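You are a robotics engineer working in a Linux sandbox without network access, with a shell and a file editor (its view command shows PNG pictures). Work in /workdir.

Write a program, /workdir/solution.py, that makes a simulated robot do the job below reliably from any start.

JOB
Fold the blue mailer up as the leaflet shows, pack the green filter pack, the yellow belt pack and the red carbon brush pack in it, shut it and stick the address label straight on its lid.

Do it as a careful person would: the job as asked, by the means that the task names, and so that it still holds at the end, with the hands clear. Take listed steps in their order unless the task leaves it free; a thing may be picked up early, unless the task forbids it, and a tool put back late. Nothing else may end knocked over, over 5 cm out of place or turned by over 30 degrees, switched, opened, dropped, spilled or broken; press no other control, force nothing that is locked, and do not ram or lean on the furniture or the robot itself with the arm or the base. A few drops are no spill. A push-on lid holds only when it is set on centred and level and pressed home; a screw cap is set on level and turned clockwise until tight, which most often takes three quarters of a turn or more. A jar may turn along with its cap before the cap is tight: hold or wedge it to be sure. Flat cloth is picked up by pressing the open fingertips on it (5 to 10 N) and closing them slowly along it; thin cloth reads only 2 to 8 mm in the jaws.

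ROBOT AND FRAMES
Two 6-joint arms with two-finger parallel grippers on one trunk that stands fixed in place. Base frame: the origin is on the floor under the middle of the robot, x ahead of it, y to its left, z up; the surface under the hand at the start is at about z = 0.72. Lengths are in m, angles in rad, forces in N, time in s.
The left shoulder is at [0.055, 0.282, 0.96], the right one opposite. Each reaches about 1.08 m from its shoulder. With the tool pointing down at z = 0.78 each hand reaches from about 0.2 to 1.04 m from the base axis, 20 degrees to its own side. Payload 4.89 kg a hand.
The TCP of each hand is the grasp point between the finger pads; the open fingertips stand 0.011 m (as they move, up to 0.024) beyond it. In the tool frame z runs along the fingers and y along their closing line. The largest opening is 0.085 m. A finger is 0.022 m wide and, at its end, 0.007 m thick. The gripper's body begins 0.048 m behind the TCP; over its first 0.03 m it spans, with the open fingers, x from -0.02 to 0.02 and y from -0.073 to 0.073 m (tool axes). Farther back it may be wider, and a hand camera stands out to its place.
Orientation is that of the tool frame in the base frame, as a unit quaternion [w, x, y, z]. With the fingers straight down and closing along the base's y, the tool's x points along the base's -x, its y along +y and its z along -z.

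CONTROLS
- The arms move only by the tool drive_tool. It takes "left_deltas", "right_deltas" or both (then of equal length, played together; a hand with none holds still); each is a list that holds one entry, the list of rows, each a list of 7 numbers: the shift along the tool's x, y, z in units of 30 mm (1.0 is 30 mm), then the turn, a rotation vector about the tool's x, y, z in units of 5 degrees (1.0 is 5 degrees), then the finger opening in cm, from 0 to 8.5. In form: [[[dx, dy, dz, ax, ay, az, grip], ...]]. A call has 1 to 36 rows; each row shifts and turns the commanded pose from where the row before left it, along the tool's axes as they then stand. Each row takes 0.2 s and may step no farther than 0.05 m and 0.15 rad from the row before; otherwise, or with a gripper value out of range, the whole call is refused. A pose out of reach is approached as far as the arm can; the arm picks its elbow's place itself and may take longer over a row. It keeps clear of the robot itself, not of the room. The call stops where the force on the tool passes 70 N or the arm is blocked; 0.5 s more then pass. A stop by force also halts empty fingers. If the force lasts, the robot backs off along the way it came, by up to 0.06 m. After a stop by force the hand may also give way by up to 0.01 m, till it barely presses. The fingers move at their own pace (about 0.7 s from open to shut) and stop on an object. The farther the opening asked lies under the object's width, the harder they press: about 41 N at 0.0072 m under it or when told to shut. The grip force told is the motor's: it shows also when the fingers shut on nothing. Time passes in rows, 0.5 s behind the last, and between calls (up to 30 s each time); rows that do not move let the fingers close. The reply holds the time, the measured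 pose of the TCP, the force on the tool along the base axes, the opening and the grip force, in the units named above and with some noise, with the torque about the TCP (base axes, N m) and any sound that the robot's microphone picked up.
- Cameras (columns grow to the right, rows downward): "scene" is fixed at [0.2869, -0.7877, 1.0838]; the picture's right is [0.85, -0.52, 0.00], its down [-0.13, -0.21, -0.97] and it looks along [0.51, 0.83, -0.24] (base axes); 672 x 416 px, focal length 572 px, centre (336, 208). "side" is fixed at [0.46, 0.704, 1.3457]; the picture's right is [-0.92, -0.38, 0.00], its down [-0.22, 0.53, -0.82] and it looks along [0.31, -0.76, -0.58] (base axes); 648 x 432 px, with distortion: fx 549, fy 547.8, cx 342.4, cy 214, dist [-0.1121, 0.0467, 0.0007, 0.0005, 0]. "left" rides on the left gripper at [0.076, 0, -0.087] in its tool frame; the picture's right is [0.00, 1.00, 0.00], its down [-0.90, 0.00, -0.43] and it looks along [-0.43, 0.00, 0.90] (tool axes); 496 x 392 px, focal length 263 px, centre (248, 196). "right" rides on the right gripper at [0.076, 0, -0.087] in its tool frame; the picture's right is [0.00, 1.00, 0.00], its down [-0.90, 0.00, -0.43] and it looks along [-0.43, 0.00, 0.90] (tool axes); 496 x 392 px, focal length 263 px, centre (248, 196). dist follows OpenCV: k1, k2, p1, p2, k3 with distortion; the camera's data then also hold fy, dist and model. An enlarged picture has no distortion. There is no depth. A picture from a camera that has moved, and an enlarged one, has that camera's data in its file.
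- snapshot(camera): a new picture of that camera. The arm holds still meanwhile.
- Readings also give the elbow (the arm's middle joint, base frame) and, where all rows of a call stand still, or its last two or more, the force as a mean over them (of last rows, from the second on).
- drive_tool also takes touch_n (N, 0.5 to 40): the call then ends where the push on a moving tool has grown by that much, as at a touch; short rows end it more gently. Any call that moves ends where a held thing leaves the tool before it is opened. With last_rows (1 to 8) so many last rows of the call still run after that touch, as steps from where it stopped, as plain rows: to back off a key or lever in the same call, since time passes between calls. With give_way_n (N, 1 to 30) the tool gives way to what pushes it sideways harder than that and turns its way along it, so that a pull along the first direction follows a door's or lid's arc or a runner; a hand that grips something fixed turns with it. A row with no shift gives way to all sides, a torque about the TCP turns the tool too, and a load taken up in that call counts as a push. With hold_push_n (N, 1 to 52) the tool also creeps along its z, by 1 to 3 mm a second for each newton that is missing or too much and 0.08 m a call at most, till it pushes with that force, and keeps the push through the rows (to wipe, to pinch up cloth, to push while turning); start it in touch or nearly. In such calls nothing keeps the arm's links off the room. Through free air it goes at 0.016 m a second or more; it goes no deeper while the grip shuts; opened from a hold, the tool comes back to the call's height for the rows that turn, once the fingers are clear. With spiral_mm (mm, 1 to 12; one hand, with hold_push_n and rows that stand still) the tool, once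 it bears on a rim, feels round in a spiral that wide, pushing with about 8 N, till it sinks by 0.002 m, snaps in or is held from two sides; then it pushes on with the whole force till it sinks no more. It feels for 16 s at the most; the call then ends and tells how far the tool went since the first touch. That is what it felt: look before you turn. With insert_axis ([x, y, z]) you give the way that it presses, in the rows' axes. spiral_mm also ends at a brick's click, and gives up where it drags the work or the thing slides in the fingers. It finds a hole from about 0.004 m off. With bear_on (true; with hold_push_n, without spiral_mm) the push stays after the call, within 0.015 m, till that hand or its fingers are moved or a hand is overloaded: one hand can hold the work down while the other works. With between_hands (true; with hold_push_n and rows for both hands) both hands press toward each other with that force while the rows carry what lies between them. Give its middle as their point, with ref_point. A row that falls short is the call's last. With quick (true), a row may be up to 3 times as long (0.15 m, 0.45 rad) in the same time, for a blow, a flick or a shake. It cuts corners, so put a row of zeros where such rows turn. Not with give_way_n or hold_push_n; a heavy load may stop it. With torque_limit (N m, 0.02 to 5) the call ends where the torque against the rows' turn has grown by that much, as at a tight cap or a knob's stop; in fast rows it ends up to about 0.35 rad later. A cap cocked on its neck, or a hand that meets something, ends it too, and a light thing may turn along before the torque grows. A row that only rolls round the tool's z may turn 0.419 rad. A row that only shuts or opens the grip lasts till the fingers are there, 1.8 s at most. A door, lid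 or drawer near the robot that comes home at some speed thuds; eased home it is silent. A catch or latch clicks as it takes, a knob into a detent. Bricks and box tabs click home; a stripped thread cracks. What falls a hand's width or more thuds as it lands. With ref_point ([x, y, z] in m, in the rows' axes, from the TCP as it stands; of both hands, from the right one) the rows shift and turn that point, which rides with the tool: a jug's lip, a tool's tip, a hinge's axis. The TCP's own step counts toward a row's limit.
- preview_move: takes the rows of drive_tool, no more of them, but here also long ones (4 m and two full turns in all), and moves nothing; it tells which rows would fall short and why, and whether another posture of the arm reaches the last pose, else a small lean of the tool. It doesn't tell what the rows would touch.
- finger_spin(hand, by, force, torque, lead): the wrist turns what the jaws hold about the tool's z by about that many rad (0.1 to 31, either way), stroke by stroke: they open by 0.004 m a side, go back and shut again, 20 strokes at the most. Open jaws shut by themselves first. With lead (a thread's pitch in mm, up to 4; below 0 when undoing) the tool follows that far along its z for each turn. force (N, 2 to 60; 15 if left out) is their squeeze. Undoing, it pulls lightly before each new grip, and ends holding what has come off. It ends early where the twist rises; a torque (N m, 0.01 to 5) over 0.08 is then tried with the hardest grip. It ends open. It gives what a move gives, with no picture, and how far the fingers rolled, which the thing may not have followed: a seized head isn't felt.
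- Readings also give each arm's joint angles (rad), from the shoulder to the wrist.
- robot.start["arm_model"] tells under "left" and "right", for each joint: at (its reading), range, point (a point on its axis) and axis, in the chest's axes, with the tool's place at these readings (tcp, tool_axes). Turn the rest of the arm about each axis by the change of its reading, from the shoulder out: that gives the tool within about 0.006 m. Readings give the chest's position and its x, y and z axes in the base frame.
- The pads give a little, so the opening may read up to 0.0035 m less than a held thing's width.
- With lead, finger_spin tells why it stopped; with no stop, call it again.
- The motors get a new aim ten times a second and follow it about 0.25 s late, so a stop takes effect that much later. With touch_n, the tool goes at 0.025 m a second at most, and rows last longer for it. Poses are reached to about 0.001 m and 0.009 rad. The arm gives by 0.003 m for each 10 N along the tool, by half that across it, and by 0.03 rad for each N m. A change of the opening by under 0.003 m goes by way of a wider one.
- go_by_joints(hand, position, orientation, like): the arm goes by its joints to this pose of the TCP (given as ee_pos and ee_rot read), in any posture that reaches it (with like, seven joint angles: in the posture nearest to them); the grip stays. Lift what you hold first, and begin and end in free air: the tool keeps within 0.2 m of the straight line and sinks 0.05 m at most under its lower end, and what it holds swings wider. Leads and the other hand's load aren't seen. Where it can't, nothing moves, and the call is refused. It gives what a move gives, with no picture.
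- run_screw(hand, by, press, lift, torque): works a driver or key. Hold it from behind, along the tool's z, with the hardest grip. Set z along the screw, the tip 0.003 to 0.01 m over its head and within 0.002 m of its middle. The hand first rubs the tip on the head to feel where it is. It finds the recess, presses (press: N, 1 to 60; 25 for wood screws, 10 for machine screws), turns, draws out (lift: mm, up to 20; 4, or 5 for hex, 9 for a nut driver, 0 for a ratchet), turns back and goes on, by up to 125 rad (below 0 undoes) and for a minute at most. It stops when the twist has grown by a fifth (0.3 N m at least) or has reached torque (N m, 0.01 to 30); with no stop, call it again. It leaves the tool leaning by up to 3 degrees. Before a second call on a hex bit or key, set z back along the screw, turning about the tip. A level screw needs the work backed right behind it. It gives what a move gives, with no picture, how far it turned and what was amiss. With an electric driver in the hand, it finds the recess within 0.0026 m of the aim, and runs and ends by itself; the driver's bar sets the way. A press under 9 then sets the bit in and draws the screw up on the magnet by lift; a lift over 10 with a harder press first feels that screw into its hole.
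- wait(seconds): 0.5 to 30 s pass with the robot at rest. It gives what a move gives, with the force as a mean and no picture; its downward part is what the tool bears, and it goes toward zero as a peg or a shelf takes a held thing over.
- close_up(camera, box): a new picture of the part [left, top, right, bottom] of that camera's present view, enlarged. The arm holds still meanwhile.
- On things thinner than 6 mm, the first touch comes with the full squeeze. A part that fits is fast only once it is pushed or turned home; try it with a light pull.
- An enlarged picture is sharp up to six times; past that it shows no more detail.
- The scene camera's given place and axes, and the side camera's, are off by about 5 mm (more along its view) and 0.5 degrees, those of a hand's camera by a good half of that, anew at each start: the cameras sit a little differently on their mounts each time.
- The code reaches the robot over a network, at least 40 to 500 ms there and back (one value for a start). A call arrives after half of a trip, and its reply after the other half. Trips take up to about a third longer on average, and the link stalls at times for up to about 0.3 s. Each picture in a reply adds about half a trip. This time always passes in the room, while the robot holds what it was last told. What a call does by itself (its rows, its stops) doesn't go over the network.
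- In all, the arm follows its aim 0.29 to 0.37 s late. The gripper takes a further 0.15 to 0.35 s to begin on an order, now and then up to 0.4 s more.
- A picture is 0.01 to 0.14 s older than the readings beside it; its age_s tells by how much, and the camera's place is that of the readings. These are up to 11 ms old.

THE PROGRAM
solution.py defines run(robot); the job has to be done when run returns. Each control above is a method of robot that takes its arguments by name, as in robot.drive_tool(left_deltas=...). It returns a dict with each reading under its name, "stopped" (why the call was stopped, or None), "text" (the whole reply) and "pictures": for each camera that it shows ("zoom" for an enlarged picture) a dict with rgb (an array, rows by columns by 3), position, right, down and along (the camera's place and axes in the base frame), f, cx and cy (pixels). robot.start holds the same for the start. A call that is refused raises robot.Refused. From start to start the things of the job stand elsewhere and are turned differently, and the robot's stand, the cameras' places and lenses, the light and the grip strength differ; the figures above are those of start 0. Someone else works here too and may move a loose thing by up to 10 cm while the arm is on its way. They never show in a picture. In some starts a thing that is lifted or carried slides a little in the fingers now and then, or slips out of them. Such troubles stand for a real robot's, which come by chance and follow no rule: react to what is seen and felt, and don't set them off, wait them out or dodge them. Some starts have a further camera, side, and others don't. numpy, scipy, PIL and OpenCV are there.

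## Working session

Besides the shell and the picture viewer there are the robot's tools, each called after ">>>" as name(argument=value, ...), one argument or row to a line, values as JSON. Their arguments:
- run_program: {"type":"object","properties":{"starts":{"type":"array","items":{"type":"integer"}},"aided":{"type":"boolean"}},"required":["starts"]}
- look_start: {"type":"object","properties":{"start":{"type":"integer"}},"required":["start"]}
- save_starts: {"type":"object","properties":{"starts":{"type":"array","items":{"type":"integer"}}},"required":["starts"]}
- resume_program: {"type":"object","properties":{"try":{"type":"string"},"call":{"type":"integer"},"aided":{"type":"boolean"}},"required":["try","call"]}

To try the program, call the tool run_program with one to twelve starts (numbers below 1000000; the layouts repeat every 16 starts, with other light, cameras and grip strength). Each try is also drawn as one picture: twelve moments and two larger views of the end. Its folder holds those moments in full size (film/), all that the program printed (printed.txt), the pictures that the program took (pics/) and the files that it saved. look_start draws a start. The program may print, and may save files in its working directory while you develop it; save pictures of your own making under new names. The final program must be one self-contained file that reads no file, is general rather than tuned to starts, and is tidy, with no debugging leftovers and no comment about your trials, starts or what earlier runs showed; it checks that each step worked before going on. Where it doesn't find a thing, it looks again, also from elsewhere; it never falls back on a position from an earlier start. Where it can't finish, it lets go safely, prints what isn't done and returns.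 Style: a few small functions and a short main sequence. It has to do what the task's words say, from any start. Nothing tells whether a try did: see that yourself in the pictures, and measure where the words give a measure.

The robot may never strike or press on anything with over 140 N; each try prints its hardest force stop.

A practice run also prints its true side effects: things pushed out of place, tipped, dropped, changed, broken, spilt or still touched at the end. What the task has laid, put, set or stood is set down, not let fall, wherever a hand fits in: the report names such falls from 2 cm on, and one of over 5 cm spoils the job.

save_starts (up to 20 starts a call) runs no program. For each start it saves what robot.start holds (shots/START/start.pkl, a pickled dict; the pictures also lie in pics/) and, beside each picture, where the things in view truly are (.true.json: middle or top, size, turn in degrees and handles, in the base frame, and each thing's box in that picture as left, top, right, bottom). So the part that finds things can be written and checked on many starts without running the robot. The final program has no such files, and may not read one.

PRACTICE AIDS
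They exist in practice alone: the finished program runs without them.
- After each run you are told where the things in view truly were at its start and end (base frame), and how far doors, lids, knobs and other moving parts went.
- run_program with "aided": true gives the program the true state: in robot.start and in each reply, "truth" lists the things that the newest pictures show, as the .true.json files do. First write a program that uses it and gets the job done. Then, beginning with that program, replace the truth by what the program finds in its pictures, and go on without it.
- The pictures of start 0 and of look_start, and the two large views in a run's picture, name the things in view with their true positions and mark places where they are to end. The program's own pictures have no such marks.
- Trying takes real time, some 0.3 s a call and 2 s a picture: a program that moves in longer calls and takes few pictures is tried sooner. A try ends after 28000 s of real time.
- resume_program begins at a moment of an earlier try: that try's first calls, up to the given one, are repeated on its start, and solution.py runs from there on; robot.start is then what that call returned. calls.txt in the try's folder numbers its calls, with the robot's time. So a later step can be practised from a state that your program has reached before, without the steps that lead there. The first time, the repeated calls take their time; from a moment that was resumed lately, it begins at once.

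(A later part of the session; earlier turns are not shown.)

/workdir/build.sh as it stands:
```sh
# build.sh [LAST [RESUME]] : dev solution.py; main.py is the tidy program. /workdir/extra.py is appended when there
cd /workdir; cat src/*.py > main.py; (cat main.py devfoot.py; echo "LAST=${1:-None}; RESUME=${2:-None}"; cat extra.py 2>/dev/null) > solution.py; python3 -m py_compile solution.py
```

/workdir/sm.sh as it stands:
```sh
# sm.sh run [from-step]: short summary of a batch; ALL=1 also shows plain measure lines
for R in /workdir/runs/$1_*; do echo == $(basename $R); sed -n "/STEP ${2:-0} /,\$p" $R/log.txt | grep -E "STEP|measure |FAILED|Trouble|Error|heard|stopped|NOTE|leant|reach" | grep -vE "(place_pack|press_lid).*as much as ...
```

>>> run_program(
  starts=[211,205,212,213,214,215,216,217],
)

```text
start 211: the program ran to its end; ended at 980 s after 383 calls; force stops 0; side effects: none; picture: runs/103_start211/film.png
truly, at the start (base frame, m): blue mailer middle [0.711, 0.025, 0.721], turned -114.0 degrees; green filter pack middle [0.737, 0.313, 0.729], turned 150.0 degrees; blue mailer inside top [0.715, 0.023, 0.723], turned -114.0 degrees; yellow belt pack middle [1.025, 0.352, 0.728], turned 100.0 degrees; red carbon brush pack middle [0.957, 0.2, 0.729], turned -137.0 degrees; address label middle [0.909, -0.281, 0.795], turned -94.0 degrees; blue mailer right inner wall middle [0.631, -0.157, 0.721], turned to 0.0 degrees (shut 90.0, open 0.0); blue mailer left inner wall middle [0.791, 0.207, 0.721], turned to 0.0 degrees (shut 90.0, open 0.0); blue mailer right wall top middle [0.645, -0.126, 0.721], turned to 0.0 degrees (shut 90.0, open 0.0); blue mailer left front ear middle [0.682, 0.167, 0.721], turned to -0.0 degrees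 (shut 90.0, open 0.0); blue mailer left wall top middle [0.777, 0.176, 0.721], turned to 0.0 degrees (shut 90.0, open 0.0); blue mailer right outer wall middle [0.659, -0.094, 0.721], turned to -0.0 degrees (shut 90.0, open 0.0); blue mailer right back ear middle [0.74, -0.117, 0.721], turned to 0.0 degrees (shut 90.0, open 0.0); blue mailer left outer wall middle [0.763, 0.144, 0.721], turned to -0.0 degrees (shut 90.0, open 0.0); blue mailer right front ear middle [0.587, -0.05, 0.721], turned to -0.0 degrees (shut 90.0, open 0.0); blue mailer right lid wing middle [0.821, -0.144, 0.721], turned to 0.0 degrees (shut 90.0, open 0.0)
truly, at the end (base frame, m): blue mailer middle [0.669, 0.03, 0.721], turned -96.0 degrees; green filter pack middle [0.666, -0.021, 0.732], turned 174.0 degrees; blue mailer inside top [0.673, 0.029, 0.723], turned -96.0 degrees; yellow belt pack middle [0.676, 0.031, 0.731], turned 174.0 degrees; red carbon brush pack middle [0.683, 0.085, 0.732], turned 170.0 degrees; address label middle [0.668, 0.009, 0.784], turned -96.0 degrees; blue mailer left wall top middle [0.679, 0.124, 0.784], turned to 92.7 degrees (shut 90.0, open 0.0); blue mailer right wall top middle [0.659, -0.065, 0.785], turned to 85.4 degrees (shut 90.0, open 0.0); blue mailer left lid wing middle [0.68, 0.116, 0.759], turned to 90.5 degrees (shut 90.0, open 0.0); blue mailer left front ear middle [0.649, 0.127, 0.752], turned to 89.5 degrees (shut 90.0, open 0.0); blue mailer right lid wing middle [0.661, -0.057, 0.759], turned to 89.6 degrees (shut 90.0, open 0.0); blue mailer right front ear middle [0.629, -0.062, 0.752], turned to 89.5 degrees (shut 90.0, open 0.0); blue mailer left outer wall middle [0.68, 0.128, 0.753], turned to 89.6 degrees (shut 90.0, open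 0.0); blue mailer right outer wall middle [0.659, -0.068, 0.753], turned to 89.6 degrees (shut 90.0, open 0.0); blue mailer right inner wall middle [0.659, -0.061, 0.754], turned to 93.9 degrees (shut 90.0, open 0.0); blue mailer left inner wall middle [0.679, 0.121, 0.753], turned to 86.6 degrees (shut 90.0, open 0.0)
truly, parts that move: blue mailer right inner wall turns from 90 (shut) to 0 (open) degrees: 0 at the start, 0 to 107.8 on the way, 93.9 at the end; blue mailer left inner wall turns from 90 (shut) to 0 (open) degrees: 0 at the start, 0 to 109 on the way, 86.6 at the end; blue mailer right wall top turns from 90 (shut) to 0 (open) degrees: 0 at the start, -0.4 to 86.4 on the way, 85.4 at the end; blue mailer left front ear turns from 90 (shut) to 0 (open) degrees: -0 at the start, -46.5 to 165.3 on the way, 89.5 at the end; blue mailer left wall top turns from 90 (shut) to 0 (open) degrees: 0 at the start, 0 to 98.9 on the way, 92.7 at the end; blue mailer right outer wall turns from 90 (shut) to 0 (open) degrees: -0 at the start, -0 to 90.6 on the way, 89.6 at the end; blue mailer right back ear turns from 90 (shut) to 0 (open) degrees: 0 at the start, -30.2 to 154.3 on the way, 89.5 at the end; blue mailer left outer wall turns from 90 (shut) to 0 (open) degrees: -0 at the start, -0 to 90.4 on the way, 89.6 at the end

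start 205: the program ran to its end; ended at 886 s after 368 calls; force stops 0; side effects: none; picture: runs/103_start205/film.png
truly, at the start (base frame, m): blue mailer middle [0.757, -0.003, 0.721], turned -101.0 degrees; green filter pack middle [0.711, 0.273, 0.729], turned 153.0 degrees; blue mailer inside top [0.761, -0.004, 0.723], turned -101.0 degrees; yellow belt pack middle [0.933, 0.309, 0.728], turned 33.0 degrees; red carbon brush pack middle [0.749, 0.366, 0.729], turned -96.0 degrees; address label middle [0.897, -0.288, 0.795], turned -98.0 degrees; blue mailer right front ear middle [0.652, -0.103, 0.721], turned to -0.0 degrees (shut 90.0, open 0.0); blue mailer right wall top middle [0.725, -0.165, 0.721], turned to 0.0 degrees (shut 90.0, open 0.0); blue mailer right outer wall middle [0.732, -0.131, 0.721], turned to -0.0 degrees (shut 90.0, open 0.0); blue mailer right inner wall middle [0.719, -0.198, 0.721], turned to 0.0 degrees (shut 90.0, open 0.0); blue mailer front wall middle [0.673, 0.013, 0.721], turned to 0.0 degrees (shut 90.0, open 0.0); blue mailer right back ear middle [0.816, -0.135, 0.721], turned to 0.0 degrees (shut 90.0, open 0.0); blue mailer back wall middle [0.84, -0.019, 0.721], turned to -0.0 degrees (shut 90.0, open 0.0); blue mailer right lid wing middle [0.901, -0.143, 0.721], turned to 0.0 degrees (shut 90.0, open 0.0); blue mailer left front ear middle [0.697, 0.129, 0.721], turned to -0.0 degrees (shut 90.0, open 0.0); blue mailer left inner wall middle [0.795, 0.192, 0.721], turned to 0.0 degrees (shut 90.0, open 0.0)
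truly, at the end (base frame, m): blue mailer middle [0.705, -0.049, 0.721], turned -93.0 degrees; green filter pack middle [0.707, -0.101, 0.732], turned 176.0 degrees; blue mailer inside top [0.709, -0.05, 0.723], turned -93.0 degrees; yellow belt pack middle [0.708, -0.043, 0.731], turned -3.0 degrees; address label middle [0.704, -0.071, 0.784], turned -93.0 degrees; blue mailer left wall top middle [0.71, 0.046, 0.785], turned to 88.3 degrees (shut 90.0, open 0.0); blue mailer right wall top middle [0.701, -0.144, 0.785], turned to 88.7 degrees (shut 90.0, open 0.0); blue mailer left lid wing middle [0.711, 0.037, 0.759], turned to 91.7 degrees (shut 90.0, open 0.0); blue mailer left front ear middle [0.68, 0.047, 0.752], turned to 89.5 degrees (shut 90.0, open 0.0); blue mailer left outer wall middle [0.71, 0.049, 0.753], turned to 89.6 degrees (shut 90.0, open 0.0); blue mailer right lid wing middle [0.702, -0.136, 0.759], turned to 90.7 degrees (shut 90.0, open 0.0); blue mailer right front ear middle [0.67, -0.143, 0.752], turned to 89.5 degrees (shut 90.0, open 0.0); blue mailer right outer wall middle [0.7, -0.148, 0.753], turned to 89.6 degrees (shut 90.0, open 0.0); blue mailer left inner wall middle [0.71, 0.042, 0.754], turned to 91.0 degrees (shut 90.0, open 0.0); blue mailer right inner wall middle [0.701, -0.141, 0.754], turned to 90.6 degrees (shut 90.0, open 0.0); blue mailer left back ear middle [0.739, 0.044, 0.751], turned to 89.5 degrees (shut 90.0, open 0.0)
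truly, parts that move: blue mailer right front ear turns from 90 (shut) to 0 (open) degrees: -0 at the start, -49.4 to 169.5 on the way, 89.5 at the end; blue mailer right wall top turns from 90 (shut) to 0 (open) degrees: 0 at the start, -0.3 to 91.7 on the way, 88.7 at the end; blue mailer right outer wall turns from 90 (shut) to 0 (open) degrees: -0 at the start, -0.1 to 90.5 on the way, 89.6 at the end; blue mailer right inner wall turns from 90 (shut) to 0 (open) degrees: 0 at the start, 0 to 109.3 on the way, 90.6 at the end; blue mailer front wall turns from 90 (shut) to 0 (open) degrees: 0 at the start, 0 to 152.5 on the way, 89.1 at the end; blue mailer right back ear turns from 90 (shut) to 0 (open) degrees: 0 at the start, -33.5 to 156.8 on the way, 89.5 at the end; blue mailer back wall turns from 90 (shut) to 0 (open) degrees: -0 at the start, -0 to 149.7 on the way, 91.2 at the end; blue mailer right lid wing turns from 90 (shut) to 0 (open) degrees: 0 at the start, 0 to 165.6 on the way, 90.7 at the end

start 212: the program ran to its end; ended at 860 s after 371 calls; force stops 0; side effects: none; picture: runs/103_start212/film.png
truly, at the start (base frame, m): blue mailer middle [0.684, -0.075, 0.721], turned -84.0 degrees; green filter pack middle [0.689, 0.254, 0.729], turned 144.0 degrees; blue mailer inside top [0.688, -0.075, 0.723], turned -84.0 degrees; yellow belt pack middle [0.839, 0.262, 0.728], turned -49.0 degrees; red carbon brush pack middle [0.92, 0.137, 0.729], turned 74.0 degrees; address label middle [0.921, -0.377, 0.795], turned -94.0 degrees; blue mailer right inner wall middle [0.704, -0.273, 0.721], turned to 0.0 degrees (shut 90.0, open 0.0); blue mailer right wall top middle [0.7, -0.239, 0.721], turned to 0.0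 degrees (shut 90.0, open 0.0); blue mailer right outer wall middle [0.697, -0.204, 0.721], turned to -0.0 degrees (shut 90.0, open 0.0); blue mailer right front ear middle [0.612, -0.201, 0.721], turned to -0.0 degrees (shut 90.0, open 0.0); blue mailer right back ear middle [0.779, -0.184, 0.721], turned to 0.0 degrees (shut 90.0, open 0.0); blue mailer front wall middle [0.599, -0.084, 0.721], turned to 0.0 degrees (shut 90.0, open 0.0); blue mailer right lid wing middle [0.862, -0.168, 0.721], turned to 0.0 degrees (shut 90.0, open 0.0); blue mailer back wall middle [0.768, -0.066, 0.721], turned to -0.0 degrees (shut 90.0, open 0.0); blue mailer left inner wall middle [0.664, 0.123, 0.721], turned to 0.0 degrees (shut 90.0, open 0.0); label feeder middle [0.969, -0.381, 0.757], turned -94.0 degrees
truly, at the end (base frame, m): blue mailer middle [0.653, -0.037, 0.721], turned -86.0 degrees; green filter pack middle [0.656, -0.086, 0.732], turned -176.0 degrees; blue mailer inside top [0.657, -0.037, 0.723], turned -86.0 degrees; yellow belt pack middle [0.65, 0.018, 0.731], turned 5.0 degrees; red carbon brush pack middle [0.654, -0.034, 0.732], turned -176.0 degrees; address label middle [0.655, -0.057, 0.784], turned -86.0 degrees; blue mailer left wall top middle [0.646, 0.058, 0.784], turned to 92.7 degrees (shut 90.0, open 0.0); blue mailer right wall top middle [0.659, -0.132, 0.785], turned to 85.1 degrees (shut 90.0, open 0.0); blue mailer left front ear middle [0.616, 0.056, 0.752], turned to 89.5 degrees (shut 90.0, open 0.0); blue mailer left lid wing middle [0.648, 0.049, 0.759], turned to 92.4 degrees (shut 90.0, open 0.0); blue mailer left outer wall middle [0.646, 0.061, 0.753], turned to 89.6 degrees (shut 90.0, open 0.0); blue mailer right lid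 wing middle [0.66, -0.124, 0.759], turned to 89.1 degrees (shut 90.0, open 0.0); blue mailer right front ear middle [0.629, -0.134, 0.752], turned to 89.5 degrees (shut 90.0, open 0.0); blue mailer right outer wall middle [0.659, -0.135, 0.753], turned to 89.6 degrees (shut 90.0, open 0.0); blue mailer left inner wall middle [0.646, 0.054, 0.753], turned to 86.6 degrees (shut 90.0, open 0.0); blue mailer right inner wall middle [0.659, -0.128, 0.754], turned to 94.3 degrees (shut 90.0, open 0.0)
truly, parts that move: blue mailer right inner wall turns from 90 (shut) to 0 (open) degrees: 0 at the start, 0 to 108.9 on the way, 94.3 at the end; blue mailer right wall top turns from 90 (shut) to 0 (open) degrees: 0 at the start, -0.3 to 86.1 on the way, 85.1 at the end; blue mailer right outer wall turns from 90 (shut) to 0 (open) degrees: -0 at the start, -0 to 90.4 on the way, 89.6 at the end; blue mailer right front ear turns from 90 (shut) to 0 (open) degrees: -0 at the start, -44.6 to 162.5 on the way, 89.5 at the end; blue mailer right back ear turns from 90 (shut) to 0 (open) degrees: 0 at the start, -33.3 to 157.4 on the way, 89.5 at the end; blue mailer front wall turns from 90 (shut) to 0 (open) degrees: 0 at the start, 0 to 151.3 on the way, 89.1 at the end; blue mailer right lid wing turns from 90 (shut) to 0 (open) degrees: 0 at the start, 0 to 161.8 on the way, 89.1 at the end; blue mailer back wall turns from 90 (shut) to 0 (open) degrees: -0 at the start, -0 to 149.6 on the way, 91.1 at the end

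start 213: the program ran to its end; ended at 902 s after 377 calls; force stops 0; side effects: none; picture: runs/103_start213/film.png
truly, at the start (base frame, m): blue mailer middle [0.717, -0.102, 0.721], turned -90.0 degrees; green filter pack middle [0.909, 0.164, 0.729], turned 133.0 degrees; blue mailer inside top [0.721, -0.102, 0.723], turned -90.0 degrees; yellow belt pack middle [0.662, 0.253, 0.728], turned 48.0 degrees; red carbon brush pack middle [0.968, 0.061, 0.729], turned -178.0 degrees; address label middle [0.852, -0.356, 0.795], turned -53.0 degrees; blue mailer left front ear middle [0.633, 0.016, 0.721], turned to -0.0 degrees (shut 90.0, open 0.0); blue mailer left inner wall middle [0.716, 0.097, 0.721], turned to 0.0 degrees (shut 90.0, open 0.0); blue mailer left wall top middle [0.716, 0.063, 0.721], turned to 0.0 degrees (shut 90.0, open 0.0); blue mailer right front ear middle [0.634, -0.221, 0.721], turned to -0.0 degrees (shut 90.0, open 0.0); blue mailer right wall top middle [0.718, -0.267, 0.721], turned to 0.0 degrees (shut 90.0, open 0.0); blue mailer right inner wall middle [0.718, -0.301, 0.721], turned to 0.0 degrees (shut 90.0, open 0.0); blue mailer right outer wall middle [0.718, -0.232, 0.721], turned to -0.0 degrees (shut 90.0, open 0.0); blue mailer left outer wall middle [0.716, 0.028, 0.721], turned to -0.0 degrees (shut 90.0, open 0.0); blue mailer right back ear middle [0.801, -0.22, 0.721], turned to 0.0 degrees (shut 90.0, open 0.0); blue mailer front wall middle [0.632, -0.103, 0.721], turned to 0.0 degrees (shut 90.0, open 0.0)
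truly, at the end (base frame, m): blue mailer middle [0.659, -0.026, 0.721], turned -86.0 degrees; green filter pack middle [0.657, 0.023, 0.732], turned -176.0 degrees; blue mailer inside top [0.663, -0.026, 0.723], turned -86.0 degrees; yellow belt pack middle [0.666, -0.083, 0.731], turned 3.0 degrees; red carbon brush pack middle [0.663, -0.026, 0.732], turned -176.0 degrees; address label middle [0.661, -0.045, 0.784], turned -86.0 degrees; blue mailer right wall top middle [0.666, -0.121, 0.785], turned to 86.9 degrees (shut 90.0, open 0.0); blue mailer left wall top middle [0.653, 0.069, 0.784], turned to 92.1 degrees (shut 90.0, open 0.0); blue mailer right front ear middle [0.635, -0.123, 0.752], turned to 89.5 degrees (shut 90.0, open 0.0); blue mailer right lid wing middle [0.666, -0.112, 0.759], turned to 91.2 degrees (shut 90.0, open 0.0); blue mailer right outer wall middle [0.666, -0.124, 0.753], turned to 89.6 degrees (shut 90.0, open 0.0); blue mailer left lid wing middle [0.655, 0.061, 0.759], turned to 89.0 degrees (shut 90.0, open 0.0); blue mailer left front ear middle [0.622, 0.067, 0.752], turned to 89.5 degrees (shut 90.0, open 0.0); blue mailer left outer wall middle [0.652, 0.073, 0.753], turned to 89.6 degrees (shut 90.0, open 0.0); blue mailer right inner wall middle [0.665, -0.117, 0.754], turned to 92.5 degrees (shut 90.0, open 0.0); blue mailer left inner wall middle [0.653, 0.065, 0.753], turned to 87.2 degrees (shut 90.0, open 0.0)
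truly, parts that move: blue mailer left front ear turns from 90 (shut) to 0 (open) degrees: -0 at the start, -42.2 to 172 on the way, 89.5 at the end; blue mailer left inner wall turns from 90 (shut) to 0 (open) degrees: 0 at the start, 0 to 109.3 on the way, 87.2 at the end; blue mailer left wall top turns from 90 (shut) to 0 (open) degrees: 0 at the start, 0 to 93.4 on the way, 92.1 at the end; blue mailer right front ear turns from 90 (shut) to 0 (open) degrees: -0 at the start, -42.2 to 172 on the way, 89.5 at the end; blue mailer right wall top turns from 90 (shut) to 0 (open) degrees: 0 at the start, -0.4 to 88.6 on the way, 86.9 at the end; blue mailer right inner wall turns from 90 (shut) to 0 (open) degrees: 0 at the start, 0 to 107 on the way, 92.5 at the end; blue mailer right outer wall turns from 90 (shut) to 0 (open) degrees: -0 at the start, -0 to 90.6 on the way, 89.6 at the end; blue mailer left outer wall turns from 90 (shut) to 0 (open) degrees: -0 at the start, -0.1 to 90.4 on the way, 89.6 at the end

start 214: the program ran to its end; ended at 892 s after 371 calls; force stops 0; side effects: none; picture: runs/103_start214/film.png
truly, at the start (base frame, m): blue mailer middle [0.751, 0.047, 0.721], turned -128.0 degrees; green filter pack middle [0.637, 0.298, 0.729], turned 144.0 degrees; blue mailer inside top [0.754, 0.045, 0.723], turned -128.0 degrees; yellow belt pack middle [0.864, 0.362, 0.728], turned -3.0 degrees; red carbon brush pack middle [0.935, 0.282, 0.729], turned 52.0 degrees; address label middle [0.854, -0.286, 0.795], turned -69.0 degrees; blue mailer right inner wall middle [0.628, -0.11, 0.721], turned to 0.0 degrees (shut 90.0, open 0.0); blue mailer right wall top middle [0.649, -0.083, 0.721], turned to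 0.0 degrees (shut 90.0, open 0.0); blue mailer left front ear middle [0.758, 0.192, 0.721], turned to -0.0 degrees (shut 90.0, open 0.0); blue mailer right back ear middle [0.744, -0.098, 0.721], turned to 0.0 degrees (shut 90.0, open 0.0); blue mailer front wall middle [0.684, 0.099, 0.721], turned to 0.0 degrees (shut 90.0, open 0.0); blue mailer right outer wall middle [0.671, -0.055, 0.721], turned to -0.0 degrees (shut 90.0, open 0.0); blue mailer right lid wing middle [0.816, -0.143, 0.721], turned to 0.0 degrees (shut 90.0, open 0.0); blue mailer right front ear middle [0.612, 0.005, 0.721], turned to -0.0 degrees (shut 90.0, open 0.0); label feeder middle [0.899, -0.269, 0.757], turned -69.0 degrees; blue mailer left outer wall middle [0.831, 0.15, 0.721], turned to -0.0 degrees (shut 90.0, open 0.0)
truly, at the end (base frame, m): blue mailer middle [0.66, -0.011, 0.721], turned -92.0 degrees; green filter pack middle [0.66, -0.06, 0.732], turned 179.0 degrees; yellow belt pack middle [0.665, 0.045, 0.731], turned -2.0 degrees; red carbon brush pack middle [0.663, -0.009, 0.732], turned -3.0 degrees; address label middle [0.66, -0.03, 0.784], turned -92.0 degrees; blue mailer right wall top middle [0.656, -0.106, 0.785], turned to 86.9 degrees (shut 90.0, open 0.0); blue mailer left wall top middle [0.664, 0.084, 0.784], turned to 92.7 degrees (shut 90.0, open 0.0); blue mailer right lid wing middle [0.657, -0.097, 0.759], turned to 91.3 degrees (shut 90.0, open 0.0); blue mailer right front ear middle [0.625, -0.105, 0.752], turned to 89.5 degrees (shut 90.0, open 0.0); blue mailer right outer wall middle [0.655, -0.109, 0.753], turned to 89.6 degrees (shut 90.0, open 0.0); blue mailer left front ear middle [0.633, 0.086, 0.752], turned to 89.5 degrees (shut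 90.0, open 0.0); blue mailer left lid wing middle [0.665, 0.075, 0.759], turned to 91.9 degrees (shut 90.0, open 0.0); blue mailer left outer wall middle [0.664, 0.088, 0.753], turned to 89.6 degrees (shut 90.0, open 0.0); blue mailer right inner wall middle [0.656, -0.102, 0.754], turned to 92.4 degrees (shut 90.0, open 0.0); blue mailer left inner wall middle [0.664, 0.081, 0.753], turned to 86.6 degrees (shut 90.0, open 0.0); blue mailer right back ear middle [0.685, -0.107, 0.751], turned to 89.5 degrees (shut 90.0, open 0.0)
truly, parts that move: blue mailer right inner wall turns from 90 (shut) to 0 (open) degrees: 0 at the start, 0 to 110.3 on the way, 92.4 at the end; blue mailer right wall top turns from 90 (shut) to 0 (open) degrees: 0 at the start, -0.3 to 88.5 on the way, 86.9 at the end; blue mailer left front ear turns from 90 (shut) to 0 (open) degrees: -0 at the start, -46.4 to 161.7 on the way, 89.5 at the end; blue mailer right back ear turns from 90 (shut) to 0 (open) degrees: 0 at the start, -33.3 to 153.5 on the way, 89.5 at the end; blue mailer front wall turns from 90 (shut) to 0 (open) degrees: 0 at the start, 0 to 151.7 on the way, 89.1 at the end; blue mailer right outer wall turns from 90 (shut) to 0 (open) degrees: -0 at the start, -0.1 to 90.5 on the way, 89.6 at the end; blue mailer right lid wing turns from 90 (shut) to 0 (open) degrees: 0 at the start, 0 to 164.6 on the way, 91.3 at the end; blue mailer right front ear turns from 90 (shut) to 0 (open) degrees: -0 at the start, -46.4 to 168.4 on the way, 89.5 at the end

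start 215: the program ran to its end; ended at 866 s after 357 calls; force stops 0; side effects: none; picture: runs/103_start215/film.png
truly, at the start (base frame, m): blue mailer middle [0.695, 0.059, 0.721], turned -80.0 degrees; green filter pack middle [0.721, 0.403, 0.729], turned 17.0 degrees; blue mailer inside top [0.699, 0.06, 0.723], turned -80.0 degrees; yellow belt pack middle [0.847, 0.412, 0.728], turned 10.0 degrees; red carbon brush pack middle [0.782, 0.307, 0.729], turned 155.0 degrees; address label middle [0.69, -0.246, 0.795], turned -77.0 degrees; label feeder middle [0.737, -0.235, 0.757], turned -77.0 degrees; blue mailer right inner wall middle [0.729, -0.137, 0.721], turned to 0.0 degrees (shut 90.0, open 0.0); blue mailer right wall top middle [0.723, -0.103, 0.721], turned to 0.0 degrees (shut 90.0, open 0.0); blue mailer right front ear middle [0.633, -0.072, 0.721], turned to -0.0 degrees (shut 90.0, open 0.0); blue mailer right outer wall middle [0.717, -0.069, 0.721], turned to -0.0 degrees (shut 90.0, open 0.0); blue mailer right back ear middle [0.798, -0.043, 0.721], turned to 0.0 degrees (shut 90.0, open 0.0); blue mailer front wall middle [0.612, 0.045, 0.721], turned to 0.0 degrees (shut 90.0, open 0.0); blue mailer right lid wing middle [0.88, -0.021, 0.721], turned to 0.0 degrees (shut 90.0, open 0.0); blue mailer back wall middle [0.779, 0.074, 0.721], turned to -0.0 degrees (shut 90.0, open 0.0); blue mailer left inner wall middle [0.661, 0.255, 0.721], turned to 0.0 degrees (shut 90.0, open 0.0)
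truly, at the end (base frame, m): blue mailer middle [0.611, 0.118, 0.721], turned -93.0 degrees; green filter pack middle [0.61, 0.065, 0.732], turned -3.0 degrees; blue mailer inside top [0.615, 0.118, 0.723], turned -93.0 degrees; yellow belt pack middle [0.619, 0.125, 0.731], turned -3.0 degrees; red carbon brush pack middle [0.617, 0.178, 0.732], turned 178.0 degrees; address label middle [0.612, 0.101, 0.784], turned -93.0 degrees; blue mailer right wall top middle [0.606, 0.023, 0.784], turned to 91.6 degrees (shut 90.0, open 0.0); blue mailer left wall top middle [0.615, 0.213, 0.784], turned to 92.2 degrees (shut 90.0, open 0.0); blue mailer right lid wing middle [0.608, 0.031, 0.759], turned to 90.5 degrees (shut 90.0, open 0.0); blue mailer right front ear middle [0.576, 0.025, 0.752], turned to 89.5 degrees (shut 90.0, open 0.0); blue mailer left lid wing middle [0.616, 0.205, 0.759], turned to 90.9 degrees (shut 90.0, open 0.0); blue mailer left front ear middle [0.585, 0.215, 0.752], turned to 89.5 degrees (shut 90.0, open 0.0); blue mailer right outer wall middle [0.606, 0.02, 0.753], turned to 89.6 degrees (shut 90.0, open 0.0); blue mailer left outer wall middle [0.616, 0.217, 0.753], turned to 89.6 degrees (shut 90.0, open 0.0); blue mailer right inner wall middle [0.606, 0.027, 0.753], turned to 87.7 degrees (shut 90.0, open 0.0); blue mailer left inner wall middle [0.615, 0.209, 0.753], turned to 87.2 degrees (shut 90.0, open 0.0)
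truly, parts that move: blue mailer right inner wall turns from 90 (shut) to 0 (open) degrees: 0 at the start, 0 to 110.2 on the way, 87.7 at the end; blue mailer right wall top turns from 90 (shut) to 0 (open) degrees: 0 at the start, -0.3 to 93.2 on the way, 91.6 at the end; blue mailer right front ear turns from 90 (shut) to 0 (open) degrees: -0 at the start, -32.7 to 172 on the way, 89.5 at the end; blue mailer right outer wall turns from 90 (shut) to 0 (open) degrees: -0 at the start, -0 to 90.6 on the way, 89.6 at the end; blue mailer right back ear turns from 90 (shut) to 0 (open) degrees: 0 at the start, -30 to 152.5 on the way, 89.5 at the end; blue mailer front wall turns from 90 (shut) to 0 (open) degrees: 0 at the start, 0 to 148.2 on the way, 89.1 at the end; blue mailer right lid wing turns from 90 (shut) to 0 (open) degrees: 0 at the start, 0 to 161.3 on the way, 90.5 at the end; blue mailer back wall turns from 90 (shut) to 0 (open) degrees: -0 at the start, -0 to 149 on the way, 91 at the end

start 216: the program ran to its end; ended at 909 s after 364 calls; force stops 0; side effects: none; picture: runs/103_start216/film.png
truly, at the start (base frame, m): blue mailer middle [0.763, 0.055, 0.721], turned -96.0 degrees; green filter pack middle [0.76, 0.425, 0.729], turned -19.0 degrees; blue mailer inside top [0.767, 0.055, 0.723], turned -96.0 degrees; yellow belt pack middle [1.048, 0.378, 0.728], turned -108.0 degrees; red carbon brush pack middle [0.964, 0.283, 0.729], turned 45.0 degrees; address label middle [1.009, -0.247, 0.795], turned -79.0 degrees; blue mailer right front ear middle [0.668, -0.054, 0.721], turned to -0.0 degrees (shut 90.0, open 0.0); blue mailer right wall top middle [0.747, -0.109, 0.721], turned to 0.0 degrees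 (shut 90.0, open 0.0); blue mailer right inner wall middle [0.743, -0.143, 0.721], turned to 0.0 degrees (shut 90.0, open 0.0); blue mailer right outer wall middle [0.75, -0.074, 0.721], turned to -0.0 degrees (shut 90.0, open 0.0); blue mailer front wall middle [0.679, 0.064, 0.721], turned to -0.0 degrees (shut 90.0, open 0.0); blue mailer right back ear middle [0.834, -0.071, 0.721], turned to 0.0 degrees (shut 90.0, open 0.0); blue mailer left front ear middle [0.692, 0.182, 0.721], turned to -0.0 degrees (shut 90.0, open 0.0); blue mailer back wall middle [0.848, 0.047, 0.721], turned to -0.0 degrees (shut 90.0, open 0.0); blue mailer left inner wall middle [0.784, 0.253, 0.721], turned to 0.0 degrees (shut 90.0, open 0.0); blue mailer left outer wall middle [0.777, 0.185, 0.721], turned to -0.0 degrees (shut 90.0, open 0.0)
truly, at the end (base frame, m): blue mailer middle [0.759, 0.052, 0.721], turned -94.0 degrees; green filter pack middle [0.757, -0.001, 0.732], turned -5.0 degrees; blue mailer inside top [0.763, 0.052, 0.723], turned -94.0 degrees; yellow belt pack middle [0.763, 0.059, 0.731], turned 176.0 degrees; red carbon brush pack middle [0.766, 0.112, 0.732], turned -4.0 degrees; address label middle [0.759, 0.034, 0.784], turned -93.0 degrees; blue mailer right wall top middle [0.752, -0.043, 0.785], turned to 85.1 degrees (shut 90.0, open 0.0); blue mailer left wall top middle [0.765, 0.147, 0.784], turned to 91.3 degrees (shut 90.0, open 0.0); blue mailer right lid wing middle [0.754, -0.035, 0.759], turned to 89.1 degrees (shut 90.0, open 0.0); blue mailer left lid wing middle [0.766, 0.138, 0.759], turned to 92.0 degrees (shut 90.0, open 0.0); blue mailer left front ear middle [0.735, 0.149, 0.752], turned to 89.5 degrees (shut 90.0, open 0.0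); blue mailer right front ear middle [0.722, -0.041, 0.752], turned to 89.5 degrees (shut 90.0, open 0.0); blue mailer right outer wall middle [0.752, -0.046, 0.753], turned to 89.6 degrees (shut 90.0, open 0.0); blue mailer left outer wall middle [0.765, 0.151, 0.753], turned to 89.6 degrees (shut 90.0, open 0.0); blue mailer right inner wall middle [0.752, -0.039, 0.754], turned to 94.2 degrees (shut 90.0, open 0.0); blue mailer left inner wall middle [0.765, 0.143, 0.753], turned to 88.1 degrees (shut 90.0, open 0.0)
truly, parts that move: blue mailer right front ear turns from 90 (shut) to 0 (open) degrees: -0 at the start, -47.2 to 168.2 on the way, 89.5 at the end; blue mailer right wall top turns from 90 (shut) to 0 (open) degrees: 0 at the start, -0.4 to 86.6 on the way, 85.1 at the end; blue mailer right inner wall turns from 90 (shut) to 0 (open) degrees: 0 at the start, 0 to 109.9 on the way, 94.2 at the end; blue mailer right outer wall turns from 90 (shut) to 0 (open) degrees: -0 at the start, -0 to 90.5 on the way, 89.6 at the end; blue mailer front wall turns from 90 (shut) to 0 (open) degrees: -0 at the start, -0 to 152 on the way, 89.1 at the end; blue mailer right back ear turns from 90 (shut) to 0 (open) degrees: 0 at the start, -31.8 to 154.5 on the way, 89.5 at the end; blue mailer left front ear turns from 90 (shut) to 0 (open) degrees: -0 at the start, -47.2 to 160.7 on the way, 89.5 at the end; blue mailer back wall turns from 90 (shut) to 0 (open) degrees: -0 at the start, -0 to 149.5 on the way, 91.1 at the end

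start 217: the program ran to its end; ended at 864 s after 366 calls; force stops 0; side effects: none; picture: runs/103_start217/film.png
truly, at the start (base frame, m): blue mailer middle [0.727, -0.053, 0.721], turned -99.0 degrees; green filter pack middle [0.745, 0.25, 0.729], turned 58.0 degrees; blue mailer inside top [0.731, -0.053, 0.723], turned -99.0 degrees; yellow belt pack middle [0.892, 0.246, 0.728], turned -66.0 degrees; red carbon brush pack middle [1.005, 0.091, 0.729], turned -131.0 degrees; address label middle [0.909, -0.394, 0.795], turned -77.0 degrees; blue mailer right front ear middle [0.626, -0.156, 0.721], turned to -0.0 degrees (shut 90.0, open 0.0); blue mailer left inner wall middle [0.759, 0.144, 0.721], turned to 0.0 degrees (shut 90.0, open 0.0); blue mailer right wall top middle [0.701, -0.216, 0.721], turned to 0.0 degrees (shut 90.0, open 0.0); blue mailer right inner wall middle [0.696, -0.249, 0.721], turned to 0.0 degrees (shut 90.0, open 0.0); blue mailer right outer wall middle [0.707, -0.181, 0.721], turned to -0.0 degrees (shut 90.0, open 0.0); blue mailer left wall top middle [0.754, 0.11, 0.721], turned to 0.0 degrees (shut 90.0, open 0.0); blue mailer left front ear middle [0.664, 0.078, 0.721], turned to -0.0 degrees (shut 90.0, open 0.0); blue mailer left outer wall middle [0.748, 0.076, 0.721], turned to -0.0 degrees (shut 90.0, open 0.0); blue mailer front wall middle [0.644, -0.039, 0.721], turned to -0.0 degrees (shut 90.0, open 0.0); blue mailer right back ear middle [0.791, -0.183, 0.721], turned to 0.0 degrees (shut 90.0, open 0.0)
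truly, at the end (base frame, m): blue mailer middle [0.706, -0.069, 0.721], turned -86.0 degrees; green filter pack middle [0.712, -0.122, 0.732], turned 3.0 degrees; blue mailer inside top [0.71, -0.069, 0.723], turned -86.0 degrees; yellow belt pack middle [0.705, -0.013, 0.731], turned 5.0 degrees; red carbon brush pack middle [0.709, -0.065, 0.732], turned -176.0 degrees; address label middle [0.707, -0.088, 0.784], turned -86.0 degrees; blue mailer right wall top middle [0.712, -0.164, 0.785], turned to 85.7 degrees (shut 90.0, open 0.0); blue mailer left wall top middle [0.7, 0.026, 0.785], turned to 89.2 degrees (shut 90.0, open 0.0); blue mailer left front ear middle [0.67, 0.024, 0.752], turned to 89.5 degrees (shut 90.0, open 0.0); blue mailer right lid wing middle [0.713, -0.155, 0.759], turned to 91.0 degrees (shut 90.0, open 0.0); blue mailer left lid wing middle [0.702, 0.018, 0.759], turned to 91.4 degrees (shut 90.0, open 0.0); blue mailer right front ear middle [0.682, -0.166, 0.752], turned to 89.5 degrees (shut 90.0, open 0.0); blue mailer right outer wall middle [0.712, -0.167, 0.753], turned to 89.6 degrees (shut 90.0, open 0.0); blue mailer left outer wall middle [0.7, 0.03, 0.753], turned to 89.6 degrees (shut 90.0, open 0.0); blue mailer right inner wall middle [0.712, -0.16, 0.754], turned to 93.6 degrees (shut 90.0, open 0.0); blue mailer left inner wall middle [0.7, 0.022, 0.754], turned to 90.2 degrees (shut 90.0, open 0.0)
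truly, parts that move: blue mailer right front ear turns from 90 (shut) to 0 (open) degrees: -0 at the start, -55.7 to 165.8 on the way, 89.5 at the end; blue mailer left inner wall turns from 90 (shut) to 0 (open) degrees: 0 at the start, 0 to 109.5 on the way, 90.2 at the end; blue mailer right wall top turns from 90 (shut) to 0 (open) degrees: 0 at the start, -0.4 to 87.2 on the way, 85.7 at the end; blue mailer right inner wall turns from 90 (shut) to 0 (open) degrees: 0 at the start, 0 to 110 on the way, 93.6 at the end; blue mailer right outer wall turns from 90 (shut) to 0 (open) degrees: -0 at the start, -0 to 90.5 on the way, 89.6 at the end; blue mailer left wall top turns from 90 (shut) to 0 (open) degrees: 0 at the start, 0 to 96.2 on the way, 89.2 at the end; blue mailer left front ear turns from 90 (shut) to 0 (open) degrees: -0 at the start, -55.7 to 160.7 on the way, 89.5 at the end; blue mailer left outer wall turns from 90 (shut) to 0 (open) degrees: -0 at the start, -0 to 90.4 on the way, 89.6 at the end
```

```bash
cd /workdir; W=170 ./sm.sh 103 | grep -v "rake"
```

```text
== 103_start205
S1  0.91 moved [15.6 7.8] -4.1 
S1  0.91 moved [9.1 3. ] -2.6 
STEP 18 press the label down (call 357)
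== 103_start211
S1  0.92 moved [24.7 -1.4] -9.7 
S1  0.91 moved [19.9 -2.1] -8.0 
STEP 18 press the label down (call 372)
== 103_start212
S1  0.92 moved [ 9.4 -9.3] 0.3 
STEP 18 press the label down (call 360)
== 103_start213
S1  0.93 moved [ 11.4 -13. ] -0.0 
STEP 18 press the label down (call 366)
== 103_start214
S1  0.92 moved [26.2 11.8] -11.0 
S1  0.94 moved [17.8 2.8] -7.2 
STEP 18 press the label down (call 360)
== 103_start215
S1  0.94 moved [ 23.3 -11.1] 4.3 
S1  0.94 moved [12.4 -3.9] 3.0 
STEP 18 press the label down (call 346)
== 103_start216
S1  0.92 moved [ 9.1 -0.1] -3.3 
S1  0.92 moved [ 8. -0.] -2.6 
STEP 18 press the label down (call 353)
== 103_start217
S1  0.92 moved [15.2 2.2] -6.4 
S1  0.92 moved [12.5 0.2] -4.8 
STEP 18 press the label down (call 355)
```

```bash
cd /workdir; grep "   packs" runs/103_start205/log.txt | tail -1; ./build.sh; cp main.py solution.py; cmp solution.py good_102.py && python3 -m py_compile solution.py && echo tidy; grep -n "open(['\"]\|pickle\|import " solution.py
```

```text
   packs g[  5.1 -51.9  -0.7] r[ 2.4 58.   1.2] y[6.4 6.  0.4]
tidy
7:import re
8:from contextlib import suppress
9:from functools import partial
10:from typing import NamedTuple
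12:import cv2
13:import numpy as np
14:from scipy.ndimage import map_coordinates
15:from scipy.spatial.transform import Rotation
```

>>> run_program(
  starts=[218,219,220,221,222,223,224,225,226,227,228,229],
)

```text
start 218: the program ran to its end; ended at 954 s after 395 calls; force stops 0; side effects: none; picture: runs/104_start218/film.png
truly, at the start (base frame, m): blue mailer middle [0.719, 0.02, 0.721], turned -109.0 degrees; green filter pack middle [0.855, 0.32, 0.729], turned 134.0 degrees; blue mailer inside top [0.723, 0.019, 0.723], turned -109.0 degrees; yellow belt pack middle [0.98, 0.279, 0.728], turned 146.0 degrees; red carbon brush pack middle [0.911, 0.192, 0.729], turned 151.0 degrees; address label middle [1.002, -0.314, 0.795], turned -104.0 degrees; blue mailer left inner wall middle [0.785, 0.208, 0.721], turned to 0.0 degrees (shut 90.0, open 0.0); blue mailer left wall top middle [0.774, 0.176, 0.721], turned to 0.0 degrees (shut 90.0, open 0.0); blue mailer left front ear middle [0.68, 0.16, 0.721], turned to -0.0 degrees (shut 90.0, open 0.0); blue mailer left outer wall middle [0.762, 0.143, 0.721], turned to -0.0 degrees (shut 90.0, open 0.0); blue mailer right inner wall middle [0.654, -0.168, 0.721], turned to 0.0 degrees (shut 90.0, open 0.0); blue mailer right wall top middle [0.665, -0.135, 0.721], turned to 0.0 degrees (shut 90.0, open 0.0); blue mailer left back ear middle [0.837, 0.105, 0.721], turned to 0.0 degrees (shut 90.0, open 0.0); blue mailer right front ear middle [0.601, -0.064, 0.721], turned to -0.0 degrees (shut 90.0, open 0.0); blue mailer right outer wall middle [0.676, -0.102, 0.721], turned to -0.0 degrees (shut 90.0, open 0.0); blue mailer front wall middle [0.639, 0.048, 0.721], turned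 to -0.0 degrees (shut 90.0, open 0.0)
truly, at the end (base frame, m): blue mailer middle [0.703, -0.02, 0.721], turned -91.0 degrees; green filter pack middle [0.705, -0.07, 0.732], turned -178.0 degrees; blue mailer inside top [0.707, -0.02, 0.723], turned -91.0 degrees; yellow belt pack middle [0.705, -0.011, 0.731], turned 180.0 degrees; red carbon brush pack middle [0.703, 0.035, 0.732], turned 179.0 degrees; address label middle [0.699, -0.038, 0.784], turned -91.0 degrees; blue mailer right wall top middle [0.702, -0.115, 0.785], turned to 87.5 degrees (shut 90.0, open 0.0); blue mailer left wall top middle [0.704, 0.075, 0.784], turned to 92.9 degrees (shut 90.0, open 0.0); blue mailer right lid wing middle [0.703, -0.107, 0.759], turned to 89.9 degrees (shut 90.0, open 0.0); blue mailer right front ear middle [0.671, -0.115, 0.752], turned to 89.5 degrees (shut 90.0, open 0.0); blue mailer right outer wall middle [0.702, -0.118, 0.753], turned to 89.6 degrees (shut 90.0, open 0.0); blue mailer left front ear middle [0.673, 0.076, 0.752], turned to 89.5 degrees (shut 90.0, open 0.0); blue mailer left lid wing middle [0.705, 0.067, 0.759], turned to 91.6 degrees (shut 90.0, open 0.0); blue mailer left outer wall middle [0.704, 0.079, 0.753], turned to 89.6 degrees (shut 90.0, open 0.0); blue mailer right inner wall middle [0.702, -0.111, 0.754], turned to 91.9 degrees (shut 90.0, open 0.0); blue mailer left inner wall middle [0.704, 0.072, 0.753], turned to 86.4 degrees (shut 90.0, open 0.0)
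truly, parts that move: blue mailer left inner wall turns from 90 (shut) to 0 (open) degrees: 0 at the start, 0 to 102 on the way, 86.4 at the end; blue mailer left wall top turns from 90 (shut) to 0 (open) degrees: 0 at the start, 0 to 94.3 on the way, 92.9 at the end; blue mailer left front ear turns from 90 (shut) to 0 (open) degrees: -0 at the start, -46.8 to 160.5 on the way, 89.5 at the end; blue mailer left outer wall turns from 90 (shut) to 0 (open) degrees: -0 at the start, -0 to 90.4 on the way, 89.6 at the end; blue mailer right inner wall turns from 90 (shut) to 0 (open) degrees: 0 at the start, 0 to 111.4 on the way, 91.9 at the end; blue mailer right wall top turns from 90 (shut) to 0 (open) degrees: 0 at the start, -0.3 to 89.2 on the way, 87.5 at the end; blue mailer left back ear turns from 90 (shut) to 0 (open) degrees: 0 at the start, -33 to 157.2 on the way, 89.5 at the end; blue mailer right front ear turns from 90 (shut) to 0 (open) degrees: -0 at the start, -46.8 to 169.5 on the way, 89.5 at the end
The mailer is folded, packed, shut and labelled.

start 219: the program ran to its end; ended at 985 s after 396 calls; force stops 0; side effects: none; picture: runs/104_start219/film.png
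truly, at the start (base frame, m): blue mailer middle [0.648, -0.106, 0.721], turned -77.0 degrees; green filter pack middle [0.462, 0.15, 0.729], turned 71.0 degrees; blue mailer inside top [0.652, -0.105, 0.723], turned -77.0 degrees; yellow belt pack middle [0.644, 0.342, 0.728], turned -124.0 degrees; red carbon brush pack middle [0.686, 0.23, 0.729], turned -66.0 degrees; address label middle [0.94, -0.314, 0.795], turned -49.0 degrees; blue mailer right front ear middle [0.595, -0.241, 0.721], turned to -0.0 degrees (shut 90.0, open 0.0); blue mailer right outer wall middle [0.679, -0.233, 0.721], turned to -0.0 degrees (shut 90.0, open 0.0); blue mailer right wall top middle [0.687, -0.267, 0.721], turned to 0.0 degrees (shut 90.0, open 0.0); blue mailer right inner wall middle [0.695, -0.3, 0.721], turned to 0.0 degrees (shut 90.0, open 0.0); blue mailer left inner wall middle [0.602, 0.087, 0.721], turned to 0.0 degrees (shut 90.0, open 0.0); blue mailer front wall middle [0.566, -0.126, 0.721], turned to 0.0 degrees (shut 90.0, open 0.0); blue mailer right back ear middle [0.757, -0.202, 0.721], turned to 0.0 degrees (shut 90.0, open 0.0); blue mailer left wall top middle [0.61, 0.054, 0.721], turned to 0.0 degrees (shut 90.0, open 0.0); blue mailer back wall middle [0.731, -0.086, 0.721], turned to -0.0 degrees (shut 90.0, open 0.0); blue mailer left back ear middle [0.702, 0.029, 0.721], turned to 0.0 degrees (shut 90.0, open 0.0)
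truly, at the end (base frame, m): blue mailer middle [0.613, -0.118, 0.721], turned -50.0 degrees; green filter pack middle [0.646, -0.155, 0.732], turned -143.0 degrees; blue mailer inside top [0.616, -0.116, 0.723], turned -50.0 degrees; yellow belt pack middle [0.584, -0.072, 0.731], turned -144.0 degrees; red carbon brush pack middle [0.613, -0.116, 0.732], turned 39.0 degrees; address label middle [0.627, -0.131, 0.784], turned -50.0 degrees; blue mailer left wall top middle [0.552, -0.045, 0.785], turned to 90.1 degrees (shut 90.0, open 0.0); blue mailer right wall top middle [0.673, -0.192, 0.785], turned to 90.3 degrees (shut 90.0, open 0.0); blue mailer left lid wing middle [0.559, -0.051, 0.759], turned to 91.8 degrees (shut 90.0, open 0.0); blue mailer left front ear middle [0.529, -0.064, 0.752], turned to 89.5 degrees (shut 90.0, open 0.0); blue mailer left outer wall middle [0.55, -0.042, 0.753], turned to 89.6 degrees (shut 90.0, open 0.0); blue mailer right lid wing middle [0.669, -0.185, 0.759], turned to 89.1 degrees (shut 90.0, open 0.0); blue mailer right front ear middle [0.65, -0.211, 0.752], turned to 89.5 degrees (shut 90.0, open 0.0); blue mailer right outer wall middle [0.675, -0.194, 0.753], turned to 89.6 degrees (shut 90.0, open 0.0); blue mailer left inner wall middle [0.555, -0.048, 0.754], turned to 89.2 degrees (shut 90.0, open 0.0); blue mailer right inner wall middle [0.671, -0.189, 0.754], turned to 89.0 degrees (shut 90.0, open 0.0)
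truly, parts that move: blue mailer right front ear turns from 90 (shut) to 0 (open) degrees: -0 at the start, -33.2 to 164.2 on the way, 89.5 at the end; blue mailer right outer wall turns from 90 (shut) to 0 (open) degrees: -0 at the start, -0 to 90.4 on the way, 89.6 at the end; blue mailer right wall top turns from 90 (shut) to 0 (open) degrees: 0 at the start, -0.4 to 92.7 on the way, 90.3 at the end; blue mailer right inner wall turns from 90 (shut) to 0 (open) degrees: 0 at the start, 0 to 109.6 on the way, 89 at the end; blue mailer left inner wall turns from 90 (shut) to 0 (open) degrees: 0 at the start, 0 to 109.7 on the way, 89.2 at the end; blue mailer front wall turns from 90 (shut) to 0 (open) degrees: 0 at the start, 0 to 148.4 on the way, 89.1 at the end; blue mailer right back ear turns from 90 (shut) to 0 (open) degrees: 0 at the start, -35.2 to 157.7 on the way, 89.5 at the end; blue mailer left wall top turns from 90 (shut) to 0 (open) degrees: 0 at the start, 0 to 93 on the way, 90.1 at the end
The mailer is folded, packed, shut and labelled.

start 220: the program ran to its end; ended at 885 s after 389 calls; force stops 0; side effects: none; picture: runs/104_start220/film.png
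truly, at the start (base frame, m): blue mailer middle [0.576, -0.161, 0.721], turned -57.0 degrees; green filter pack middle [0.604, 0.23, 0.729], turned -31.0 degrees; blue mailer inside top [0.579, -0.158, 0.723], turned -57.0 degrees; yellow belt pack middle [0.575, 0.094, 0.728], turned 116.0 degrees; red carbon brush pack middle [0.346, 0.036, 0.729], turned 64.0 degrees; address label middle [0.873, -0.241, 0.795], turned -62.0 degrees; blue mailer right inner wall middle [0.686, -0.327, 0.721], turned to 0.0 degrees (shut 90.0, open 0.0); blue mailer right wall top middle [0.667, -0.298, 0.721], turned to 0.0 degrees (shut 90.0, open 0.0); blue mailer right outer wall middle [0.648, -0.269, 0.721], turned to -0.0 degrees (shut 90.0, open 0.0); blue mailer right front ear middle [0.571, -0.306, 0.721], turned to -0.0 degrees (shut 90.0, open 0.0); blue mailer right back ear middle [0.711, -0.214, 0.721], turned to 0.0 degrees (shut 90.0, open 0.0); leaflet middle [0.87, 0.077, 0.869], turned -44.0 degrees; blue mailer left lid wing middle [0.656, 0.024, 0.721], turned to 0.0 degrees (shut 90.0, open 0.0); blue mailer front wall middle [0.505, -0.207, 0.721], turned to 0.0 degrees (shut 90.0, open 0.0); blue mailer left back ear middle [0.581, -0.016, 0.721], turned to 0.0 degrees (shut 90.0, open 0.0); blue mailer right lid wing middle [0.777, -0.16, 0.721], turned to 0.0 degrees (shut 90.0, open 0.0)
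truly, at the end (base frame, m): blue mailer middle [0.561, -0.215, 0.721], turned -51.0 degrees; green filter pack middle [0.563, -0.215, 0.732], turned 39.0 degrees; blue mailer inside top [0.564, -0.212, 0.723], turned -51.0 degrees; yellow belt pack middle [0.528, -0.167, 0.731], turned -140.0 degrees; red carbon brush pack middle [0.599, -0.258, 0.732], turned -140.0 degrees; address label middle [0.573, -0.23, 0.784], turned -51.0 degrees; blue mailer right wall top middle [0.621, -0.288, 0.784], turned to 93.1 degrees (shut 90.0, open 0.0); blue mailer left wall top middle [0.501, -0.141, 0.784], turned to 91.3 degrees (shut 90.0, open 0.0); blue mailer right lid wing middle [0.617, -0.282, 0.759], turned to 89.0 degrees (shut 90.0, open 0.0); blue mailer right front ear middle [0.598, -0.308, 0.752], turned to 89.5 degrees (shut 90.0, open 0.0); blue mailer right outer wall middle [0.624, -0.291, 0.753], turned to 89.6 degrees (shut 90.0, open 0.0); blue mailer left lid wing middle [0.507, -0.147, 0.759], turned to 89.5 degrees (shut 90.0, open 0.0); blue mailer left front ear middle [0.477, -0.16, 0.752], turned to 89.5 degrees (shut 90.0, open 0.0); blue mailer left outer wall middle [0.499, -0.139, 0.753], turned to 89.6 degrees (shut 90.0, open 0.0); blue mailer right inner wall middle [0.619, -0.285, 0.753], turned to 86.3 degrees (shut 90.0, open 0.0); blue mailer left inner wall middle [0.503, -0.144, 0.753], turned to 88.0 degrees (shut 90.0, open 0.0)
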